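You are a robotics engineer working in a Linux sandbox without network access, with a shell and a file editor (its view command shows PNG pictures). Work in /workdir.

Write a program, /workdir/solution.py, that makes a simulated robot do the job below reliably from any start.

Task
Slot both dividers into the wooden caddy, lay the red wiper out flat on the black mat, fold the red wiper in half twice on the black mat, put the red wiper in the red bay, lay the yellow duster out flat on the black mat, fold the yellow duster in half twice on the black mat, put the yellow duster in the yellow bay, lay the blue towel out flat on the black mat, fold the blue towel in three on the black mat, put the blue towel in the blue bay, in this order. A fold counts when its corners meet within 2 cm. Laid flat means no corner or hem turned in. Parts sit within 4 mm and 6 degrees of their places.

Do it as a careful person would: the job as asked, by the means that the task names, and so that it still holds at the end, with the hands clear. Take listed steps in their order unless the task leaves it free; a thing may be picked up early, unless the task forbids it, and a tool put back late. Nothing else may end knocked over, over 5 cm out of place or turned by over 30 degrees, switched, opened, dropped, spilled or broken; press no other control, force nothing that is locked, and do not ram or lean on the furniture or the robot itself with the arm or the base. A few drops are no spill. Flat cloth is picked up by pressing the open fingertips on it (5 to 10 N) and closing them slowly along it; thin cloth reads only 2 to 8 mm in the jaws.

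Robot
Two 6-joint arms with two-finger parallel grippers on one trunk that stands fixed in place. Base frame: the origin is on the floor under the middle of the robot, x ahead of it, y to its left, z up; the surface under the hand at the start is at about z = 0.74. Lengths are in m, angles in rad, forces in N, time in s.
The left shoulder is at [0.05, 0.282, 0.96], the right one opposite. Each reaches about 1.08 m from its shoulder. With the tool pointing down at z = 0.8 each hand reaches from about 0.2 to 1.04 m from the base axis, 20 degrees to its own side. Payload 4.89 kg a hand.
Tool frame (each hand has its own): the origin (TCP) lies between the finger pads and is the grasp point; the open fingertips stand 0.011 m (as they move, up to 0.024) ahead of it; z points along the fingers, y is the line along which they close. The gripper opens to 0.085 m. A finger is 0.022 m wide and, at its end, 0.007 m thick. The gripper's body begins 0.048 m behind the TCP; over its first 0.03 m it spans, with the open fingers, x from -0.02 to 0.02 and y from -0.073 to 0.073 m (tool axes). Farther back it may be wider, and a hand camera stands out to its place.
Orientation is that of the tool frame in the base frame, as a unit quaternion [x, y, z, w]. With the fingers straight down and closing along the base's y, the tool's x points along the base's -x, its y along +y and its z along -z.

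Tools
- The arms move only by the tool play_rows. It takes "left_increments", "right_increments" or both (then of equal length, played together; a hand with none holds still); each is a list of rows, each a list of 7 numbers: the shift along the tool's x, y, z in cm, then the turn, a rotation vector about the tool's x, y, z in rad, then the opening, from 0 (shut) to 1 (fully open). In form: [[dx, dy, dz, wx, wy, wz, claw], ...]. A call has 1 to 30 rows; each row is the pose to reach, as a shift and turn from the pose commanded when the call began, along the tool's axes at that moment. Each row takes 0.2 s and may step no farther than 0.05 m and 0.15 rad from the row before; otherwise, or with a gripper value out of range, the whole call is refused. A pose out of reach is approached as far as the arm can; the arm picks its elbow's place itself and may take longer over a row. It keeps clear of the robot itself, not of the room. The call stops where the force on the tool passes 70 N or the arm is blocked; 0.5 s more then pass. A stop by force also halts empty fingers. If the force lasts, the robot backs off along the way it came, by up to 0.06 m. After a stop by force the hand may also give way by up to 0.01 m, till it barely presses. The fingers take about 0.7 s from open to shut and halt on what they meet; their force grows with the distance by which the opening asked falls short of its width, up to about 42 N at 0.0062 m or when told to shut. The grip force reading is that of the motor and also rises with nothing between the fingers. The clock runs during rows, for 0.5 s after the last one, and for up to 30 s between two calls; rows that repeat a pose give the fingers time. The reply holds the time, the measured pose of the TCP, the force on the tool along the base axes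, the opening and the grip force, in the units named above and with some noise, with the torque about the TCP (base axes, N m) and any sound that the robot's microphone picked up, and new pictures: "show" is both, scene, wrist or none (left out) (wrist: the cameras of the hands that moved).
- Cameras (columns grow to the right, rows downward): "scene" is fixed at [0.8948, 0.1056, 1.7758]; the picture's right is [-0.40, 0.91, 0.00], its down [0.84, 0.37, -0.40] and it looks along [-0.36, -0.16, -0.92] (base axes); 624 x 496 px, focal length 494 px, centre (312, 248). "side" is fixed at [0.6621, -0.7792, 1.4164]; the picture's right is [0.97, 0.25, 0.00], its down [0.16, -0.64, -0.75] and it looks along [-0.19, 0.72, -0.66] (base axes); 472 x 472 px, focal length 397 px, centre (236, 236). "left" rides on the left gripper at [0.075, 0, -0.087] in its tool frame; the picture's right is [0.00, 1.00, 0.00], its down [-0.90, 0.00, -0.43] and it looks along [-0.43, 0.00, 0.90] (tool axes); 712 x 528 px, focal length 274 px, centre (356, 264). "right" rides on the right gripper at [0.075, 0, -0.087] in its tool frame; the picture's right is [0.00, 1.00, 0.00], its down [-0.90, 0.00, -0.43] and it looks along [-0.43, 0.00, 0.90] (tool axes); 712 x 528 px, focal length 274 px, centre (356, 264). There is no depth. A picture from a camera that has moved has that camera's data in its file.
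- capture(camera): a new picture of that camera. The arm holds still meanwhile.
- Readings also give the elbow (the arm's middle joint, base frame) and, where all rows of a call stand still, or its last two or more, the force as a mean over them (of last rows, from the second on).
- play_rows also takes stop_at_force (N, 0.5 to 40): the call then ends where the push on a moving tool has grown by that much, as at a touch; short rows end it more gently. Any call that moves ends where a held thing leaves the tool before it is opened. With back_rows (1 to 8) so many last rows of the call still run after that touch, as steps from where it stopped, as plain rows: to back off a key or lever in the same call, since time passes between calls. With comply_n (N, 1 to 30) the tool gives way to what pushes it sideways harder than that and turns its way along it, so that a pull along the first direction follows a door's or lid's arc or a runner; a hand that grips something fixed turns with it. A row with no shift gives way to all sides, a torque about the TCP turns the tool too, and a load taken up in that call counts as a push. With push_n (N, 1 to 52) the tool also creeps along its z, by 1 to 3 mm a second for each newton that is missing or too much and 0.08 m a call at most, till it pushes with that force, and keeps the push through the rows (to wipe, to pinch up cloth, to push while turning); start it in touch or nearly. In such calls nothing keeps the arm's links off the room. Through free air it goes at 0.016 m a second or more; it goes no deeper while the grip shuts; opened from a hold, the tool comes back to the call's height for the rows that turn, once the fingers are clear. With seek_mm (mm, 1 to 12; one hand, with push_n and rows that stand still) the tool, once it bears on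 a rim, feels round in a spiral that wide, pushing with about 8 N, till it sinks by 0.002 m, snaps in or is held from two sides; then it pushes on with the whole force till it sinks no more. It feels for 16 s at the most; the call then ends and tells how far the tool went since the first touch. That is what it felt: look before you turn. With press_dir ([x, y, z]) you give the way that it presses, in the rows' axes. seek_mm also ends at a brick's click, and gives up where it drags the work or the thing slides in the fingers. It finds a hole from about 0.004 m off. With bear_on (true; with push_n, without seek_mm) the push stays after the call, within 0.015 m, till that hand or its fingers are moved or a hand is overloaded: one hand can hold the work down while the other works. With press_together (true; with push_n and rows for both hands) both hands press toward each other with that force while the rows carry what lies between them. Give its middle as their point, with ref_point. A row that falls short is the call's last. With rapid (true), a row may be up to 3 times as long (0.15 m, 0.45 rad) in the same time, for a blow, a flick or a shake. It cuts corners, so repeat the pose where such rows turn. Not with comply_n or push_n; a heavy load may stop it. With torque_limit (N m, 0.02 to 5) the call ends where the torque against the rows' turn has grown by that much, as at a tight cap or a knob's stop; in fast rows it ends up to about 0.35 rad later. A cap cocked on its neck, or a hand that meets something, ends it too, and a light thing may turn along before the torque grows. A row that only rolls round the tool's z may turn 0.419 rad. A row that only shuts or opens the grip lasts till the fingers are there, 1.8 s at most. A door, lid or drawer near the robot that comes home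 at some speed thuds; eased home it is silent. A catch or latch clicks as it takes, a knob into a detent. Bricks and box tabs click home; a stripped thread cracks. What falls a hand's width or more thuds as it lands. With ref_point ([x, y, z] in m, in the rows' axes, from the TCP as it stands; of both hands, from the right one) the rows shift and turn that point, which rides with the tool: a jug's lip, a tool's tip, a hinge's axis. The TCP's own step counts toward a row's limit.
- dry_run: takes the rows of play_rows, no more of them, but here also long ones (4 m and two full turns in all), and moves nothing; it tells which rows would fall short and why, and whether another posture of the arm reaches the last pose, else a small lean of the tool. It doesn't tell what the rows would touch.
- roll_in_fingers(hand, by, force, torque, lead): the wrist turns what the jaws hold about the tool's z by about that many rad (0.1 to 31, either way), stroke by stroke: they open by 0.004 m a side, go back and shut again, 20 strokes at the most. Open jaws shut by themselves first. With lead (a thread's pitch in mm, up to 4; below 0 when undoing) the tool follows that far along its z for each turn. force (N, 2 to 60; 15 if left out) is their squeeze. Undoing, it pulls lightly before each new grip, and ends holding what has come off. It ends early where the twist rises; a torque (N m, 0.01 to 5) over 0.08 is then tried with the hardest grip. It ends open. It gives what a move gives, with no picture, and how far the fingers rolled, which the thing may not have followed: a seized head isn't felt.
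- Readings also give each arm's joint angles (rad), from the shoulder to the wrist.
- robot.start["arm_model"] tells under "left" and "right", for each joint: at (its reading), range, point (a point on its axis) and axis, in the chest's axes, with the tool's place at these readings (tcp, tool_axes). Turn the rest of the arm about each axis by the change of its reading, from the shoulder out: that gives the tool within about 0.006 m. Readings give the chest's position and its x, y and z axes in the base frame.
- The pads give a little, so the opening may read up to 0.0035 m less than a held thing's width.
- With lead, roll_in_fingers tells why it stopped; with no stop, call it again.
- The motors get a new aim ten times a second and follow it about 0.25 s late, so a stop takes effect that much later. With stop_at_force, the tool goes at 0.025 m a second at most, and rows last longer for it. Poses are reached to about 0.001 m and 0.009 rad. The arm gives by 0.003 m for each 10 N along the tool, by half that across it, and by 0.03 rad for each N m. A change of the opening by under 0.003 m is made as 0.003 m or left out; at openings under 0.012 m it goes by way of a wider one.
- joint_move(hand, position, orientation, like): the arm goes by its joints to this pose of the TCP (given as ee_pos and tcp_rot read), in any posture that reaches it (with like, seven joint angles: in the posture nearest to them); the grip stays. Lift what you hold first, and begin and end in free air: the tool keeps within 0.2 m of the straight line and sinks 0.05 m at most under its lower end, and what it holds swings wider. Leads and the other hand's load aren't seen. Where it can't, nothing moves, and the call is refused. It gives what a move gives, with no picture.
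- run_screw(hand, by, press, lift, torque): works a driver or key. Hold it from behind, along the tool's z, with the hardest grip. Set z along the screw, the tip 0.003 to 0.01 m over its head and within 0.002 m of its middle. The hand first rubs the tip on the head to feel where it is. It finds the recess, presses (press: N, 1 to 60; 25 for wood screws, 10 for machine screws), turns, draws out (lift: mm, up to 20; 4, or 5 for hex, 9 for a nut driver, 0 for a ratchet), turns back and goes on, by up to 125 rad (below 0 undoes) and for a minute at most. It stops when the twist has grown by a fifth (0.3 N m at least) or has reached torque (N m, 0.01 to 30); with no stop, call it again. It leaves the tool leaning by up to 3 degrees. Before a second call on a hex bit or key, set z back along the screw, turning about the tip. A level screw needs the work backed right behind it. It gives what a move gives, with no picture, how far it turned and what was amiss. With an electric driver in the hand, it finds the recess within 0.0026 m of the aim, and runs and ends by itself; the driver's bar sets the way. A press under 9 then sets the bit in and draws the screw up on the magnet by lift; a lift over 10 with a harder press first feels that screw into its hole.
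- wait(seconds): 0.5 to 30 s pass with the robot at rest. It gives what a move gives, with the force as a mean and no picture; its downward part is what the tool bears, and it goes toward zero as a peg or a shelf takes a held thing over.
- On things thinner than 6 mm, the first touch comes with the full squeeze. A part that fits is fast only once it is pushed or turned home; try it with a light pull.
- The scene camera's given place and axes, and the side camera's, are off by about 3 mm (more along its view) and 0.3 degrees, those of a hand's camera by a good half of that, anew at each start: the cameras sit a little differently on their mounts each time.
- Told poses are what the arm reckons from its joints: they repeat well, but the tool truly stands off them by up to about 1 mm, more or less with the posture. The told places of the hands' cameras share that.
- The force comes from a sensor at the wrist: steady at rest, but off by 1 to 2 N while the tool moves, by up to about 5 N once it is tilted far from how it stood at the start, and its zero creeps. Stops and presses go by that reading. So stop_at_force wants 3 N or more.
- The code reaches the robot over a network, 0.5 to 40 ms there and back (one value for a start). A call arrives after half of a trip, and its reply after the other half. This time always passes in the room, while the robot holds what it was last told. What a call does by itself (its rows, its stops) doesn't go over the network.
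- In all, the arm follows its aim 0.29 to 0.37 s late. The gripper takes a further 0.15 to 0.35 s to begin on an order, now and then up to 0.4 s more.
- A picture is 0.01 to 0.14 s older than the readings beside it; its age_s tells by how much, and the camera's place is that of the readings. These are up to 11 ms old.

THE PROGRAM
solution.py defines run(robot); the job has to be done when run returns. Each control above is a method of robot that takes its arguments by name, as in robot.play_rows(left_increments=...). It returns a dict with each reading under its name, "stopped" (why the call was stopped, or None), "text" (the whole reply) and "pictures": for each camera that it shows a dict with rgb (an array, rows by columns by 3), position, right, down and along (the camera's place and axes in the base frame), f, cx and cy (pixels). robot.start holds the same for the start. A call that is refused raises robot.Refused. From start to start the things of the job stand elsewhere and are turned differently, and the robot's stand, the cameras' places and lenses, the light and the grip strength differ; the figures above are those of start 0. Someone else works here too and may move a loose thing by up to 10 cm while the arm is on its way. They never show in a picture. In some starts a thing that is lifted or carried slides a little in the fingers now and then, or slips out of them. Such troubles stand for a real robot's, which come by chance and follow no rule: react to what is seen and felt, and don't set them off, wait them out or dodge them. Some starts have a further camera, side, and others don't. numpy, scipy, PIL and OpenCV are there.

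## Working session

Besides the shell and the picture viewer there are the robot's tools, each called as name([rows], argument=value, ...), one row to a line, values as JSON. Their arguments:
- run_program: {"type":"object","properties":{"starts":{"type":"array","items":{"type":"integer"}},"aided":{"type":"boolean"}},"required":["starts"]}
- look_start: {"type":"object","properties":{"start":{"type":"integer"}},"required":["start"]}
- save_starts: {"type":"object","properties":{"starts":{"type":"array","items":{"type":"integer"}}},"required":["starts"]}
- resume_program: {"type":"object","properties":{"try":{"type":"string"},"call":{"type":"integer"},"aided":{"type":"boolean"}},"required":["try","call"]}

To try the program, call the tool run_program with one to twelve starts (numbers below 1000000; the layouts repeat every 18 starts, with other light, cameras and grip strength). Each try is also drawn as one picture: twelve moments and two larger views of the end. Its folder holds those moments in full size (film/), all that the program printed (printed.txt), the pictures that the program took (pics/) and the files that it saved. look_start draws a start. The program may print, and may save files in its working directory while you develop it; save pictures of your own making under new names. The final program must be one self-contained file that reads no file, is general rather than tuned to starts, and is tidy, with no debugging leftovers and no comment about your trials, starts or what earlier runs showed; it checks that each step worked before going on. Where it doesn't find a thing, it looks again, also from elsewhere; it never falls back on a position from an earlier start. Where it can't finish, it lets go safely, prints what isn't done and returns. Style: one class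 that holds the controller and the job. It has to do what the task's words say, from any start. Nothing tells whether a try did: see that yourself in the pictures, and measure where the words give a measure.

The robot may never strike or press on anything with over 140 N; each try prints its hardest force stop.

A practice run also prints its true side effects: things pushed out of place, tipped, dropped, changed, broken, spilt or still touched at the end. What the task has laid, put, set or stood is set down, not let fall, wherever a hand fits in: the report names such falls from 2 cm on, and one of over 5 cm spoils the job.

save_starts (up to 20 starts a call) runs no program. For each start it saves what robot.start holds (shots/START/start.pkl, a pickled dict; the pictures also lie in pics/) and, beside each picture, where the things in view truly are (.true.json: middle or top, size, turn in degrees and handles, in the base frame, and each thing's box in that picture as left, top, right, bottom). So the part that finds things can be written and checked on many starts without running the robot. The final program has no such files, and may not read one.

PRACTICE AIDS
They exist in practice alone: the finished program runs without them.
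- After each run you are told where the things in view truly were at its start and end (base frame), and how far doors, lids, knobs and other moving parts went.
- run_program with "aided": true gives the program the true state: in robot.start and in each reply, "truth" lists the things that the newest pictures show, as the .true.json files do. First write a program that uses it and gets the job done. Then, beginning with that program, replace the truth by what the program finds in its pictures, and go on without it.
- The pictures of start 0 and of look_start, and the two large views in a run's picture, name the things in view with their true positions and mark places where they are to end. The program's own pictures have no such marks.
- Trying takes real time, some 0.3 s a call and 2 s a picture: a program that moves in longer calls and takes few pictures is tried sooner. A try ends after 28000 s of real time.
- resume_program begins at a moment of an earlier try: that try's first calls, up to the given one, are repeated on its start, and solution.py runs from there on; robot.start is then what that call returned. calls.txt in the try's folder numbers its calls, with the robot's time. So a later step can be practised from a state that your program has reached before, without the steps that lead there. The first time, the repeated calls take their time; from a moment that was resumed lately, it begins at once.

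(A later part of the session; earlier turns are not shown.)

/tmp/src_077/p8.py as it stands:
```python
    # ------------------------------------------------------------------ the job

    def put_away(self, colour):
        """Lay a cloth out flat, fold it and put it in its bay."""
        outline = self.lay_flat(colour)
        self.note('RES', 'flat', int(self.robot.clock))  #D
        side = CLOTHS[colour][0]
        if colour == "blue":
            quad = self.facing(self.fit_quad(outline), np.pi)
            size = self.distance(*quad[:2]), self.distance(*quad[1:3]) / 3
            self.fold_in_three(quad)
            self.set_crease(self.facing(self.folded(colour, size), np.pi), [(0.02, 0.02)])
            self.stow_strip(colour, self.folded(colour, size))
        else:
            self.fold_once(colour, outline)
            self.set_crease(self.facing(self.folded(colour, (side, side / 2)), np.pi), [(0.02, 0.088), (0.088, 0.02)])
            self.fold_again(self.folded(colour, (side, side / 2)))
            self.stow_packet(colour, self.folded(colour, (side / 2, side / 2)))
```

```bash
cd /workdir && cat src/p6.py src/p8.py src/p9.py
```

```text
    # ------------------------------------------------------------------ folding

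    def ridge_grips(self, quad, share, inset, give=0.0):
        """Grips for both hands on the line that lies a share of the way in from a quad's first side."""
        first, second = (quad[i] + share * (quad[3 - i] - quad[i]) for i in (0, 1))
        line = self.unit(second - first)
        out = -self.left_of(line)
        return {hand: dict(grip, out=out, give=-out * give)
                for hand, grip in self.abreast(first + line * inset, second - line * inset).items()}

    def take(self, grips, gap, layers=1):
        self.stage(grips)
        if not self.pinch(grips, gap, layers):
            self.put_back(grips)
            raise RuntimeError("a pinch came up empty")

    def lay_flap(self, grips, point, way, height=0.006):
        """Set a pinched ridge down with its flap pointing ahead, and draw it flat."""
        path = ((-0.005, 0.04, -0.55), (0.008, 0.023, -0.55), (0, height, -0.45), (0, height, 0))
        grips = self.trail(grips, point, way, path, step=0.015)
        self.spy('down')  #D
        self.release(grips, 0.07)

    def trail_down(self, grips):
        """Trail the two flaps that hang from a held ridge down onto the mat together."""
        self.spy('air')  #D
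        path = ((-0.13, 0.125), (-0.08, 0.092), (-0.03, 0.06), (0.015, 0.028), (0.065, 0.01), (0.09, 0.005))
        return self.trail(grips, self.mat[:2], AHEAD, [(*point, 0.53) for point in path])

    def pinch_ridge(self, quad, share):
        """Pinch up a flat cloth at both ends of the line that lies a share of the way in from its first side."""
        grips = self.ridge_grips(quad, share, 0.014)
        self.stage(grips)
        self.gather(grips, 0.056, 0.018, 1)
        self.close_on(grips, 0.005)
        return grips

    def fold_in_half(self, quad):
        """Hang a cloth from its middle line, which runs like the quad's first side, and lay it down."""
        grips = self.pinch_ridge(quad, 0.5)
        turn, start = self.wrap(np.pi / 2 - self.heading(grips["left"]["point"] - grips["right"]["point"])), self.middle(grips)
        grips = self.carry({hand: dict(grip, out=AHEAD) for hand, grip in grips.items()},
                           [(start - AHEAD * 0.03, turn, 0.06, -0.2), (self.mat[:2] - AHEAD * 0.1, turn, 0.1, -0.2),
                            (self.mat[:2] - AHEAD * 0.13, turn, 0.14, 0)])
        self.tauten(0.02)
        self.let_go(self.trail_down(grips))

    def fold_again(self, quad):
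        """Fold a halved cloth the same way. Its creased end is taken first, which starts an arch at its open end."""
        grips = self.ridge_grips(quad, 0.5, 0.014)
        creased, loose = ({hand: dict(grips[hand], pitch=0.0)} for hand in HANDS)
        self.stage(creased)
        self.gather(creased, 0.054, 0.018, 2)
        creased["left"]["pitch"] = -0.5
        self.close_on(creased, 0.005)
        pos, rot, _ = self.hold_at("right", loose["right"], 0.09)
        self.move({"right": [(pos - [0, 0.1, 0], rot), pos]}, **BRISK)
        self.gather(loose, *self.V[:2], 2)
        self.close_on(loose, self.V[2])
        self.let_go(self.trail_down(self.lift({**creased, **loose}, self.mat[:2] - AHEAD * 0.13, 0.14)), topple=False)

    def hem_ahead(self, colour, hand, grip):
        """How far the cloth on the mat reaches out ahead of a hand."""
        ticks = np.arange(-0.02, 0.1, 0.001)
        grid = grip["point"] + ticks[:, None, None] * grip["out"] + np.linspace(-0.03, 0.03, 61)[:, None] * self.left_of(grip["out"])
        mask = self.colour_mask(self.sample(self.picture(hand), np.dstack([grid, np.full(grid.shape[:2], self.mat[2] + 0.002)])), colour)
        return ticks[mask.sum(1) > 4].max(initial=0)

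    def fold_in_three(self, colour, quad):
        """Pinch up the line a third of the way in from a quad's first side and lay it on the opposite hem."""
        grips = self.pinch_ridge(quad, 1 / 3)
        start, end = self.middle(grips), quad[2:].mean(0)
        way = self.unit(end - start)
        path = [(0.063 * (1 - np.cos(angle)), 0.008 + 0.06 * np.sin(angle), 0.18 * angle) for angle in (0.8, 1.2, 1.6, 2, 2.3, 2.3, 2.3)]
        grips = self.trail(grips, start, way, path, step=0.02)
        hem = {hand: grip["point"] + way * self.hem_ahead(colour, hand, grip) for hand, grip in grips.items()}
        self.note('FOLD', *[int((hem[h] - grips[h]["point"]) @ way * 1000) for h in HANDS])  #D
        turn = self.wrap(self.heading(hem["left"] - hem["right"]) - self.heading(grips["left"]["point"] - grips["right"]["point"]))
        goal = (hem["left"] + hem["right"]) / 2 - way * 0.016
        self.let_go(self.carry(grips, [(goal - way * 0.003, turn, 0.025, 0.5), (goal, turn, 0.007, 0.55)], step=0.015))

    def let_go(self, grips, topple=True):
        """Open a little and draw the fingers off: ahead, so that the held crease topples, or along themselves."""
        self.spy('down')  #D
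        routes = {}
        for hand, grip in grips.items():
            opened = self.pos[hand] + UP * 0.002
            away = self.at(grip["out"] * 0.035, 0.012) if topple else -self.rot[hand].apply(UP * 0.035)
            routes[hand] = [(None, None, 0.017), opened, opened, opened, opened + away, opened + away + UP * 0.02]
        self.move(routes, step=0.02)
        self.leave(grips)

    def folded(self, colour, size, slack):
        """The quad of a folded cloth, its first side facing ahead, if its layers lie on each other within the slack."""
        outline = self.look_at_cloth(colour, (0.11, 0, 0.19))
        flaws = self.survey(colour, outline)
        sides = np.linalg.norm(flaws["quad"] - np.roll(flaws["quad"], -1, 0), axis=1)
        self.judge(sides, flaws)  #D
        excess = sides - np.tile(size, 2)
        if max(excess.max(), -0.7 * excess.min(), flaws["astray"]) > slack or not self.on_mat(outline):
            raise RuntimeError(f"the corners of the {colour} cloth do not meet")
        return flaws["quad"]

    # ------------------------------------------------------------------ stowing

    def draw_into_bay(self, grips, colour, length, path):
        """Lift a cloth that hangs this long and trail it over the near wall of its bay, from which the path is reckoned."""
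        x, y, size, _ = PATCHES[colour]
        wall, way = self.placed(self.caddy, (x - size / 2 - 0.01, y)), self.toward(self.caddy[2])
        out = grips["right"]["out"]
        start, turn = self.middle(grips), self.wrap(self.heading(way) - self.heading(out))
        self.carry(grips, [(start - out * length * back, 0, length * up + over)
                           for back, up, over in ((0.1, 0.5, 0), (0.7, 1, 0), (0.8, 1, 0.065))], step=0.03)
        grips = self.carry(grips, [(wall - way * 0.02, turn, length + over, 0.45) for over in (0.065, 0.025)], beat=SWING)
        self.spy('air')  #D
        return self.trail(grips, wall, way, path)

    def stow_packet(self, colour, quad):
        """Take a twice folded cloth by both ends of its last crease and draw it into its bay."""
        share = 1 - 0.116 / self.distance(quad[:2].mean(0), quad[2:].mean(0))
        grips = {hand: dict(grip, roll=0.6) for hand, grip in self.ridge_grips(quad, share, 0.016).items()}
        self.stage(grips)
        self.move({hand: [self.hold_at(hand, dict(grip, point=grip["point"] + grip["out"] * ahead), height, gap)
                          for ahead, height, gap in ((0.04, 0.06, 0.03), (0.012, 0.02, 0.03), *[(0.002, 0.001, 0.03)] * 4,
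                                                     *[(0, 0.002, 0.018)] * 3)] for hand, grip in grips.items()})
        self.close_on(grips, 0.005)
        path = ((0.025, 0.11, 0.5), (0.075, 0.06, 0.5), (0.12, 0.02, 0.45), (0.14, 0.008, 0.4))
        self.let_go(self.draw_into_bay(grips, colour, 0.112, path), topple=False)

    def stow_strip(self, colour, quad):
        """Take a cloth that is folded in three by one end and draw it along its bay."""
        quad = quad if self.distance(*quad[:2]) < self.distance(*quad[1:3]) else self.facing(quad, -np.pi / 2)
        end, out = quad[:2].mean(0), self.unit(quad[:2].mean(0) - quad.mean(0))
        length = 2 * self.distance(end, quad.mean(0))
        grips = {"right": dict(point=end - out * length / 6, out=out, yaw=self.heading(out) + np.pi / 2, pitch=0.0, give=-out * 0.014)}
        self.take(grips, 0.058, 3)
        drop = 0.75 * length
        grips = self.draw_into_bay(grips, colour, drop, ((0.04, drop - 0.01, 0.2), (0.15, 0.1, 0), (0.24, 0.05, -0.2)))
        way = self.toward(self.caddy[2])
        self.lay_flap(grips, self.middle(grips) + way * 0.02, way, 0.01)


    def lies_in_bay(self, colour):
        """Whether a cloth covers the label of its bay, and the outline of what lies of it elsewhere on the caddy."""
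        bay = PATCHES[colour]
        centre = self.at(self.placed(self.caddy, bay), FLOOR)
        self.move({"left": [self.aside("left")]}, **BRISK)
        pic = self.look_from("right", self.placed(self.caddy, (bay[0], bay[1] - 0.06)), TABLE + 0.3, self.caddy[2] - np.pi / 2)
        self.inbay(pic, centre)  #D
        covered = np.mean(self.shades(self.top_view(pic, centre, 0.025))[1] < 0.22) < 0.01
        mask = np.uint8(self.colour_mask(self.top_view(pic, centre, 0.36), colour, 0.55))
        self.blank(mask, pic, centre, 0.001, np.add(bay, (0, 0, 0.026, 0.026)), (FLOOR, RIM))
        for outline in self.outlines(self.wider_than(mask, 7), centre, 0.36, least=0.0002):
            if np.all(np.abs(self.local(self.caddy, outline)) < np.array(CADDY[2:]) / 2 + 0.025, axis=1).any():
                return covered, outline
        return covered, None

    def fetch_back(self, colour):
        """Lift a cloth out of the caddy, if it lies in it or on it. True if it is then in the right hand."""
        covered, stray = self.lies_in_bay(colour)
        if not covered and stray is None:
            return False
        near = np.array(PATCHES[colour][:2]) if stray is None else self.local(self.caddy, stray.mean(0))
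        places = [np.clip(near, *self.box_corners(np.subtract(bay, (0, 0, 0.06, 0.06)))[::2])
                  for bay in ([PATCHES[colour]] if covered else PATCHES.values())]
        point = self.placed(self.caddy, min(places, key=lambda place: self.distance(place, near)))
        grips = {"right": dict(point=point, out=np.zeros(2), yaw=self.caddy[2], pitch=0.0)}
        self.stage(grips)
        self.go("right", *self.hold_at("right", grips["right"], 0.07, PINCH))
        self.go("right", *self.hold_at("right", grips["right"], 0.004, PINCH), stop_at_force=4)
        self.play({"right": [(self.pos["right"], self.rot["right"], gap) for gap in [PINCH] * 4 + [0.0] * 2]}, True, push_n=6)
        return self.lifts(grips)

    # ------------------------------------------------------------------ the job

    def fold(self, colour, outline, slack):
        """Fold a cloth that lies flat, and return the quad that it then covers."""
        (width, length), quad = CLOTHS[colour], self.fit_quad(outline)
        if colour == "blue":
            across_x = np.linalg.norm(np.diff(self.facing(quad, np.pi), axis=0), axis=1) @ [1, -2, 1] > 0
            self.fold_in_three(colour, self.facing(quad, np.pi if across_x else -np.pi / 2))
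            return self.folded(colour, (length, width / 3)[::1 if across_x else -1], 1.4 * slack)
        self.fold_in_half(self.facing(quad, 0))
        self.fold_again(self.facing(self.folded(colour, (width, width / 2), 1.1 * slack), np.pi / 2))
        return self.folded(colour, (width / 2, width / 2), slack)

    def put_away(self, colour):
        """Lay a cloth out flat, fold it and put it in its bay. If a step fails, begin again on the mat."""
        for slack in (0.007, 0.007, 0.008, 0.008, 0.009, 0.01, 0.012, 0.015):
            stowing = False
            try:
                outline = self.lay_flat(colour)
                self.note('RES', 'flat', int(self.robot.clock))  #D
                quad, stowing = self.fold(colour, outline, slack), True
                self.find_caddy()
                (self.stow_strip if colour == "blue" else self.stow_packet)(colour, quad)
                covered, stray = self.lies_in_bay(colour)
                if covered and stray is None:
                    return
                raise RuntimeError(f"the {colour} cloth does not lie in its bay")
            except RuntimeError as trouble:
                self.set_down(trouble)
                if stowing and self.fetch_back(colour):
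                    self.set_down(f"the {colour} cloth goes back to the mat")
        raise RuntimeError(f"the {colour} cloth could not be folded and stowed")

    def work(self):
        """Do the steps in their order, and tell what is left undone."""
        steps = [(f"slot in the {name} divider", self.slot_divider, name) for name in SLOTS]
        steps += [(f"lay out, fold and stow the {colour} cloth", self.put_away, colour) for colour in CLOTHS]
        undone = []
        for title, step, which in steps:
            try:
                if self.caddy is None:
                    self.find_mat()
                    self.find_caddy()
                step(which)
                self.note('RES', 'done', which, int(self.robot.clock))  #D
            except (RuntimeError, self.robot.Refused) as trouble:
                undone.append(f"{title} ({trouble})")
                self.note('TROUBLE', 'UNDONE', trouble)  #D
                with contextlib.suppress(RuntimeError, self.robot.Refused):
                    self.set_down(trouble)
        with contextlib.suppress(RuntimeError, self.robot.Refused):
            self.rise(HANDS, 0.25)
        print("not done: " + "; ".join(undone) if undone else "all done")


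def run(robot):
    CaddyJob(robot).work()
```

```bash
cd /workdir && cat src/p1.py src/p5.py
```

```text
    # ------------------------------------------------------------------ seeing

    def picture(self, camera):
        """A new picture, freed of the colour cast that the grey table had in this camera's first one."""
        pic = self.robot.capture(camera=camera)["pictures"][camera]
        pic = dict(pic, rgb=np.float32(pic["rgb"]) / 255)
        if camera not in self.casts:
            pixels, cast = self.top_view(pic, np.array([0.62, 0, TABLE]), 0.28, 0.004).reshape(-1, 3), 1
            for _ in range(2):
                grey = pixels[(pixels / cast).min(1) > np.maximum(0.2, 0.72 * (pixels / cast).max(1))]
                if len(grey):
                    cast = np.median(grey[grey[:, 1] > 0.7 * np.percentile(grey[:, 1], 90)], axis=0)
                    cast /= cast.mean()
            self.casts[camera] = cast
        return dict(pic, rgb=pic["rgb"] / self.casts[camera])

    @staticmethod
    def project(pic, points):
        rays = np.asarray(points, float) - pic["position"]
        depth = np.maximum(rays @ pic["along"], 1e-6)
        return np.stack([pic["cx"] - 0.5 + pic["f"] * (rays @ pic["right"]) / depth,
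                         pic["cy"] - 0.5 + pic["f"] * (rays @ pic["down"]) / depth], -1).astype(np.float32)

    def sample(self, pic, points):
        """The colours (0 to 1) that a picture shows at a grid of points in space."""
        return cv2.remap(pic["rgb"], self.project(pic, points), None, cv2.INTER_LINEAR)

    def top_view(self, pic, centre, half, cell=0.001):
        """The level square around centre as seen from above; rows run along x and columns along y."""
        ticks = np.arange(-half, half + cell / 2, cell)
        return self.sample(pic, centre + np.stack(np.broadcast_arrays(ticks[:, None], ticks[None, :], 0), -1))

    @staticmethod
    def shades(view):
        """Hue, saturation and value of a view."""
        return cv2.split(cv2.cvtColor(cv2.GaussianBlur(view, (0, 0), 0.8), cv2.COLOR_RGB2HSV))

    def colour_mask(self, view, colour, least=None):
        hue, saturation, value = self.shades(view)
        middle, spread, usual = COLOURS[colour]
        return (np.abs(self.wrap(hue - middle, 360)) < spread) & (saturation > (least or usual)) & (value * saturation > 0.04)

    @staticmethod
    def area(outline):
        following = np.roll(outline, -1, 0)
        return 0.5 * float(np.sum(outline[:, 0] * following[:, 1] - outline[:, 1] * following[:, 0]))

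    def outlines(self, mask, centre, half, cell=0.001, least=0.002):
        """The blobs of a top view, largest first, each as an anticlockwise ring of points 1 mm apart."""
        mask = cv2.morphologyEx(mask.astype(np.uint8), cv2.MORPH_CLOSE, np.ones((3, 3), np.uint8))
        found = []
        for contour in cv2.findContours(mask, cv2.RETR_EXTERNAL, cv2.CHAIN_APPROX_NONE)[0]:
            if cv2.contourArea(contour) * cell ** 2 > least:
                ring = ndimage.gaussian_filter1d(contour[:, 0, ::-1] * cell + centre[:2] - half, 1, axis=0, mode="wrap")
                ring = np.vstack([ring, ring[:1]])
                run = np.r_[0, np.cumsum(np.linalg.norm(np.diff(ring, axis=0), axis=1))]
                ring = np.stack([np.interp(np.arange(0, run[-1], 0.001), run, column) for column in ring.T], 1)
                found.append(ring if self.area(ring) > 0 else ring[::-1])
        return sorted(found, key=self.area, reverse=True)

    @staticmethod
    def fit_line(points):
        """A point on the line through the points, and its direction from the first to the last."""
        middle = points.mean(0)
        direction = np.linalg.svd(points - middle, full_matrices=False)[2][0]
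        return middle, direction * np.sign(direction @ (points[-1] - points[0]) + 1e-12)

    @staticmethod
    def crossing(first, second):
        (p, u), (q, v) = first, second
        return p + u * np.linalg.lstsq(np.stack([u, -v], 1), q - p, rcond=None)[0][0]

    def fit_quad(self, outline):
        """The corners, anticlockwise, at which the four main sides of an outline would meet."""
        quad = cv2.boxPoints(cv2.minAreaRect((outline * 1000).astype(np.float32))).astype(float) / 1000
        quad = quad if self.area(quad) > 0 else quad[::-1]
        for band in (0.03, 0.008):
            lines = []
            for start, end in zip(quad, np.roll(quad, -1, 0)):
                along = self.unit(end - start)
                share = (outline - start) @ along / max(self.distance(start, end), 1e-6)
                near = (np.abs(share - 0.5) < 0.38) & (np.abs((outline - start) @ self.left_of(along)) < band)
                points = outline[near][np.argsort(share[near])]
                lines.append(self.fit_line(points) if len(points) > 20 else (start, along))
            quad = np.array([self.crossing(lines[i - 1], lines[i]) for i in range(4)])
        return quad

    def facing(self, quad, heading):
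        """A quad's corners, anticlockwise, such that its first side is the one that faces that heading."""
        outward = [self.unit(quad[i] + quad[(i + 1) % 4] - 2 * quad.mean(0)) @ self.toward(heading) for i in range(4)]
        return np.roll(quad, -int(np.argmax(outward)), 0)

    def straight_run(self, points):
        """How far a row of points runs on straight from its first one."""
        for count in range(12, len(points), 3):
            normal = self.left_of(self.unit(points[count] - points[0]))
            if np.abs((points[:count] - points[0]) @ normal).max() > 0.002 + 0.00003 * count:
                return count / 1000
        return len(points) / 1000

    def corners(self, outline):
        """The points of a cloth's outline. Their doubt is near 0 where they look like a corner lying free."""
        before, after = outline - np.roll(outline, 10, 0), np.roll(outline, -10, 0) - outline
        bend = np.arctan2(before[:, 0] * after[:, 1] - before[:, 1] * after[:, 0], np.sum(before * after, 1))
        found = []
        for index in np.flatnonzero((bend > 0.6) & (bend == ndimage.maximum_filter1d(bend, 21, mode="wrap"))):
            arms = [outline[(index + way * np.arange(3, len(outline) // 2)) % len(outline)] for way in (1, -1)]
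            runs = [self.straight_run(arm) for arm in arms]
            lines = [self.fit_line(arm[1:int(1000 * np.clip(run - 0.005, 0.022, 0.045))]) for arm, run in zip(arms, runs)]
            sides = [direction for _, direction in lines]
            angle = np.degrees(np.arccos(np.clip(sides[0] @ sides[1], -1, 1)))
            blunt = self.distance(self.crossing(*lines), outline[index])
            doubt = (abs(angle - 89) / 12 + min(max(blunt - 0.002, 0) / 0.003, 2)
                     + sum(max(0.06 - run, 0) / 0.025 for run in runs))
            found.append(dict(index=index, point=outline[index], sides=sides, runs=runs, angle=angle, doubt=doubt))
        return found

    def cloth_outline(self, pic, colour, around, half=0.33):
        """The outline of the cloth nearest to a place, or None. The caddy, trays and what is off the table are left out."""
        centre, cell = self.at(around, self.mat[2] + 0.002), half / 330
        view = self.top_view(pic, centre, half, cell)
        mask = np.uint8(self.colour_mask(view, colour))
        mask[:max(0, int((self.mat[0] - MAT_SIZE / 2 - 0.06 - centre[0] + half) / cell))] = 0
        self.blank(mask, pic, centre, cell, np.add(CADDY, (0, 0, 0.01, 0.01)), (TABLE, RIM))
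        found = []
        for outline in self.outlines(mask, centre, half, cell, least=0.004):
            boxy = self.area(outline) > 0.85 * np.prod(cv2.minAreaRect(np.float32(outline))[1])
            if self.area(outline) < 0.09 and not (boxy and self.distance(outline.mean(0), self.mat) > 0.36):
                found.append(outline)
        self.view = view, centre[:2] - half, pic  #D
        return min(found, key=lambda outline: self.distance(outline.mean(0), around), default=None)

    def blank(self, mask, pic, centre, cell, box, heights):
        """Clear what a box of the caddy covers in the mask of a top view."""
        eye = pic["position"]
        corners = np.vstack([eye[:2] + (self.placed(self.caddy, self.box_corners(box)) - eye[:2])
                             * (eye[2] - centre[2]) / (eye[2] - z) for z in heights])
        cells = (corners - centre[:2])[:, ::-1] / cell + len(mask) / 2
        cv2.fillConvexPoly(mask, cv2.convexHull(np.int32(cells)), 0)

    def look_at_cloth(self, colour, eye=(0, 0, 0.32)):
        """Find a cloth, look straight down on it with the left hand and return its outline."""
        for shift in ((0, 0), (0.25, 0), (0.1, 0.3), (0.3, 0.3), (0.25, -0.15)):
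            around = self.mat[:2] + shift
            for _ in range(3):
                pos = self.at(around, TABLE) + (eye if self.distance(around, self.mat) < 0.15 else UP * 0.26)
                self.move({"left": [(self.nearest("left", pos), self.down(), JAW)] * 3, "right": [self.aside("right")]}, **BRISK)
                pic = self.picture("left")
                outline = self.cloth_outline(pic, colour, self.mat, 0.66)
                if outline is not None:
                    outline = self.cloth_outline(pic, colour, outline.mean(0))
                if outline is None:
                    break
                if self.distance(outline.mean(0), around) < 0.12:
                    self.draw(outline, colour)  #D
                    return outline
                around = outline.mean(0)
        raise RuntimeError(f"the {colour} cloth is not in sight")

    # ------------------------------------------------------------------ laying a cloth out flat

    def runway(self, way, along=None):
        """A place on the line along which a cloth is dragged onto the mat, toward +x or -x; by default its start."""
        along = (-0.23 if way > 0 else -0.29) if along is None else along
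        return np.array([max(self.mat[0] + way * along, 0.21), min(self.mat[1] + 0.008, 0.16)])

    def drag_down(self, grips, way):
        """Drag the cloth that hangs between both hands over the mat's edge, which turns out a tucked hem, and let go."""
        start = self.runway(way)
        self.carry(grips, [(start, 0, height) for height in (0.29, 0.25)], beat=SWING)
        path = [(start + AHEAD * way * 0.08, 0, 0.205), (self.runway(way, 0.055 + 0.025 * way), 0, 0.028)]
        self.carry(grips, path + [(self.runway(way, 0.11), 0, height) for height in (0.009, 0.004)], step=0.035)
        self.release(grips)

    def rock(self, grips, upper):
        """Let the cloth hang from one hand for a moment, so that a flap that is folded along its diagonal falls open."""
        middle, half = np.mean(list(self.pos.values()), 0) - UP * FINGERTIP, self.distance(*self.pos.values()) / 2 - 0.002
        routes = {hand: [] for hand in HANDS}
        for tilt, (hand, grip) in itertools.product((0.45, 0.9, 0.9, 0.9, 0.9, 0.45, 0), grips.items()):
            out, lower = np.array([0, SIDE[hand]]), hand != upper
            point, z = middle[:2] + out * half * np.cos(tilt), middle[2] + half * np.sin(tilt) * (1.4 - 2 * lower)
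            routes[hand].append(self.tips(point, z, self.within_twist(hand, point, grip["yaw"]), grip["pitch"], None,
                                          out * tilt * 0.5 * lower))
        self.move(routes, may_slip=True, **BRISK)

    def spread_out(self, grips, way, upper=None):
        grips = self.lift(grips, self.runway(way) if upper is None else self.mat[:2] + AHEAD * 0.05, 0.28)
        self.tauten(max(0.28 - self.distance(*self.pos.values()), 0.02))
        if upper:
            self.rock(grips, upper)
        self.drag_down(grips, way)

    def best_pair(self, outline, corners):
        """The best way to take a cloth by two neighbouring corners, as (cost, grips, way), or None."""
        found = []
        for first, second in itertools.permutations([corner for corner in corners if corner["doubt"] < 2.5], 2):
            line = second["point"] - first["point"]
            span, run = np.linalg.norm(line), (second["index"] - first["index"]) % len(outline) / 1000
            astray = np.arccos(np.clip([first["sides"][0] @ line / span, -second["sides"][1] @ line / span], -1, 1))
            in_line = span > 0.205 and astray.max() < 0.3
            if not 0.18 < span < 0.295 or astray.max() > 0.9 or not (in_line or 0.225 < run < 0.33):
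                continue
            for way in (1, -1):
                grips = dict(zip(HANDS[::-way], (self.hem_grip(first, 1), self.hem_grip(second, 0))))
                if way * line[1] > -0.03 and all(self.can_pinch(grip) for grip in grips.values()):
                    cost = self.plan_pair(grips)
                    if cost is not None:
                        found.append((0.3 * cost + first["doubt"] + second["doubt"] + astray.sum() + 0.15 * way, grips, way))
        return min(found, key=lambda option: option[0], default=None)

    def can_pinch(self, grip):
        """Whether both fingers stand on the same level and clear of the caddy."""
        fingers = [grip["point"] + way * 0.026 * grip["out"] - self.mat[:2] for way in (1, -1)]
        on_mat = [np.abs(finger).max() < MAT_SIZE / 2 + 0.005 for finger in fingers]
        return on_mat[0] == on_mat[1] and all(finger[1] > -0.16 or finger[0] > 0.3 for finger in fingers)

    def first_grip(self, outline, corners):
        """The left hand's grip on the most promising tip of a crumpled cloth."""
        middle, found = outline.mean(0), []
        for corner in corners:
            for side in (0, 1):
                grip = self.hem_grip(corner, side)
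                if corner["doubt"] > 2.5 or corner["runs"][1 - side] < 0.045:
                    inward = self.unit(self.unit(sum(corner["sides"])) + self.unit(middle - corner["point"]))
                    grip = dict(point=corner["point"] + inward * 0.03, out=self.left_of(inward) if side else -inward)
                grip["body"] = self.heading(sum(corner["sides"]))
                turn = self.wrap(-np.pi / 2 - grip["body"])
                for cost, yaw, pitch in self.stances("left", grip, self.mat, turn, (0, -0.2, 0.2, -0.4, 0.4, -0.6))[:1]:
                    cost += min(corner["doubt"], 4) - 12 * self.distance(corner["point"], middle)
                    cost += 3 * (not self.can_pinch(grip)) - 5 * min(corner["runs"][1 - side], 0.08)
                    cost += sum(2 for point in self.missed if self.distance(point, grip["point"]) < 0.02)
                    found.append((cost, dict(grip, yaw=yaw, pitch=pitch)))
        if not found:
            raise RuntimeError("no tip of the cloth is in reach")
        return min(found, key=lambda option: option[0])[1]

    def lay_down(self, second, pinched):
        """Lay down a cloth that the second hand has just taken in the air, face up if the left hand still has its pinch."""
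        yaws = {hand: self.unwound(hand, self.pos[hand], self.yaw(self.rot[hand])) for hand in HANDS}
        body = pinched["body"] + yaws["left"] - pinched["yaw"] if pinched else 0
        way = -1 if np.cos(body) > 0 else 1
        grips = {hand: dict(yaw=yaw - self.wrap(yaw - np.pi / 2, np.pi), pitch=0.0, out=AHEAD * way) for hand, yaw in yaws.items()}
        if pinched:
            yaw = yaws["left"] + self.wrap(self.heading([-way, -1]) - body)
            grips["left"].update(yaw=yaw, out=self.toward(self.heading(pinched["out"]) + yaw - pinched["yaw"]) * ("give" in pinched))
        self.tag += f' b{np.degrees(self.wrap(body + np.pi / 2)):.0f}' * bool(pinched)  #D
        self.rock(grips, second)
        self.drag_down(grips, way)

    def open_up(self, colour, outline, corners):
        """Lift a crumpled cloth, pass it on until it hangs by a corner, and spread it between that and a second one."""
        grip = self.first_grip(outline, corners)
        self.mark('S', [grip])  #D
        if not self.pinch({"left": grip}, 0.038):
            self.missed.append(grip["point"])
            return self.put_back({"left": grip})
        self.missed = []
        self.go("left", self.pos["left"] + self.at(self.unit(self.mat[:2] - grip["point"]) * 0.08, 0.2))
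        holder, missed = "left", []
        for _ in range(6):
            views, hand = self.scan(colour, holder), OTHER[holder]
            lowest, shoulder = self.lowest_tip(views), self.best_shoulder(views, missed)
            by_corner = lowest["point"][2] < -0.29 and shoulder and len(missed) < 2
            target = shoulder if by_corner else lowest
            if not self.nip(holder, target):
                missed.append(target["point"])
            if self.holds(hand):
                if by_corner and self.holds(holder):
                    return self.lay_down(hand, grip)
                self.move({holder: [(None, None, 0.06), self.pos[holder] + [0, SIDE[holder] * 0.06, 0.06]]})
                holder, missed, grip = hand, [], None
        raise RuntimeError("no second corner of the cloth could be taken")

    def survey(self, colour, outline):
        """How a nearly flat cloth falls short of its shape: at its corners, along its LINES and anywhere on its hems."""
        quad = self.facing(self.fit_quad(outline), 0)
        tips = outline[np.linalg.norm(outline[:, None] - quad, axis=2).argmin(0)]
        lengths = np.array([self.distance(tips[i], tips[j]) for i, j in LINES])
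        size = CLOTHS[colour][::1 if lengths[:4] @ [-1, 1, -1, 1] > 0 else -1]
        ring = np.float32(quad * 1000)
        return dict(quad=quad, tips=tips, lacking=np.linalg.norm(quad - tips, axis=1),
                    short=np.r_[size, size, [np.hypot(*size)] * 2] - lengths,
                    astray=max(abs(cv2.pointPolygonTest(ring, (1000 * x, 1000 * y), True)) for x, y in outline[::4]) / 1000)

    def on_mat(self, outline):
        return np.abs(outline - self.mat[:2]).max() < MAT_SIZE / 2 + 0.002

    def wipe_out(self, pin, start, end):
        """Pin the cloth with one hand and skim over it with the other, to turn back a flap that lies on top."""
        grips = self.abreast(pin, start)
        wiper = min(HANDS, key=lambda hand: self.distance(grips[hand]["point"], start))
        if not self.feasible(grips) or end[1] < self.mat[1] - MAT_SIZE / 2 - 0.005:
            return
        self.stage(grips)
        self.press({OTHER[wiper]: grips[OTHER[wiper]]}, 4, gap=PINCH)
        self.move({wiper: [self.hold_at(wiper, grips[wiper], height, 0.002) for height in (0.06, 0.06, 0.02, 0.008)]})
        if self.move({wiper: [self.hold_at(wiper, dict(grips[wiper], point=point), 0.005) for point in (start, end)]},
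                     step=0.02, stop_at_force=4):
            self.go(wiper, self.pos[wiper] + self.at(self.unit(start - end) * 0.015, 0.01))
        self.leave()

    def stretch(self, first, second, amount):
        """Press on two points of the cloth and draw them apart."""
        grips = self.abreast(first, second)
        self.stage(grips)
        self.press(grips, 3, min(amount / 2 + 0.003, 0.012))
        self.leave()

    def smooth(self, colour, outline):
        """Work the last flaws out of a cloth that is spread on the mat. Return its outline and whether it lies flat."""
        flaws = self.survey(colour, outline)
        quad, middle, wipes = flaws["quad"], flaws["quad"].mean(0), []
        for i, (corner, lacking) in enumerate(zip(quad, flaws["lacking"])):
            inward = self.unit(middle - corner)
            if lacking > 0.012:
                wipes.append((middle + inward * 0.1, corner + inward * min(2 * lacking + 0.03, 0.11), corner - inward * 0.012))
            if flaws["short"][i % 2:4:2].min() > 0.026:
                along = self.unit(quad[(i + 1) % 4] - corner)
                for share in (0.12, 0.88):
                    edge = corner + share * (quad[i - 1] - corner)
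                    wipes.append((edge + along * 0.19, edge + along * 0.055, edge - along * 0.03))
        for wipe in wipes:
            self.note('ACT', 'W')  #D
            self.wipe_out(*wipe)
        tries = np.zeros(len(LINES))
        for count in range(7):
            if wipes or count:
                outline = self.look_at_cloth(colour)
                flaws = self.survey(colour, outline)
            self.note('FLAT', np.int32(flaws["short"] * 1000), np.int32(flaws["lacking"] * 1000), int(flaws["astray"] * 1000))  #D
            tucked = count > 1 and flaws["short"][:4].max() > 0.022
            if tucked or flaws["lacking"].max() > 0.018 or flaws["short"][:4].max() > 0.034:
                return outline, False
            points = [tip + self.unit(flaws["quad"].mean(0) - tip) * 0.024 for tip in flaws["tips"]]
            needs = np.r_[flaws["short"][:4], flaws["short"][4:] - flaws["short"][:3:-1] + 0.002]
            urges = (needs - 0.005 * tries) * [self.feasible(self.abreast(points[i], points[j])) for i, j in LINES]
            worst = urges.argmax()
            if urges[worst] < 0.0065 or count == 6:
                break
            tries[worst] += 1
            self.note('ACT', f's{worst}:{needs[worst] * 1000:.0f}')  #D
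            self.stretch(*(points[i] for i in LINES[worst]), needs[worst])
        return outline, self.on_mat(outline) and max(flaws["lacking"].max(), flaws["astray"] + 0.002, needs.max()) < 0.0125

    def lay_flat(self, colour):
        """Lay a cloth out flat on the mat and return its outline."""
        before = 0      # the share of the cloth that showed when it was last taken by two corners
        for _ in range(20):
            try:
                outline = self.look_at_cloth(colour)
                share = self.area(outline) / np.prod(CLOTHS[colour])
                smoothed = share > 0.8 and self.area(self.fit_quad(outline)) < self.area(outline) + 0.003 and self.on_mat(outline)
                if smoothed:
                    outline, flat = self.smooth(colour, outline)
                    if flat:
                        return outline
                corners = self.corners(outline)
                pair = self.best_pair(outline, corners) if share > max(0.42, min(before + 0.06, 0.72)) else None
                before = share if pair else 0
                if not pair:
                    self.open_up(colour, outline, corners)
                    continue
                _, grips, way = pair
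                flip = smoothed and self.survey(colour, outline)["lacking"].max() > 0.012
                self.mark('PF'[int(flip)], grips.values())  #D
                if self.pinch(grips):
                    upper = min(HANDS, key=lambda hand: self.distance(grips[hand]["point"], outline.mean(0)))
                    self.spread_out(grips, -way if flip else way, upper if share < 0.78 else None)
                else:
                    self.put_back(grips)
            except RuntimeError as trouble:
                self.set_down(trouble)
        raise RuntimeError(f"the {colour} cloth does not come to lie flat")

    def set_down(self, trouble):
        """After trouble: lower any cloth still held onto the mat, open and get the hands clear."""
        print(f"trouble: {trouble}")
        self.note('TROUBLE', trouble); self.tag += ' !'  #D
        holding = [hand for hand in HANDS if self.holds(hand) and self.opening(hand) < 0.012]
        if not holding:
            return self.leave()
        for hand in set(HANDS) - set(holding):
            self.go(hand, gap=max(self.opening(hand) + 0.015, PINCH))
            self.rise(HANDS, 0.15)
            self.move({hand: [self.pos[hand] + [0, SIDE[hand] * 0.08, 0.03], self.aside(hand)]})
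        self.rise(holding, 0.3)
        shift = self.mat - np.mean([self.pos[hand] for hand in holding], axis=0)
        self.move({hand: [self.at(self.pos[hand] + shift + [ahead, 0, 0], self.mat[2] + height)
                          for ahead, height in ((-0.04, 0.3), (0.08, 0.04), (0.08, 0.04))] + [(None, None, PINCH)] * 3
                   for hand in holding}, may_slip=True)
        return self.leave(holding)
```

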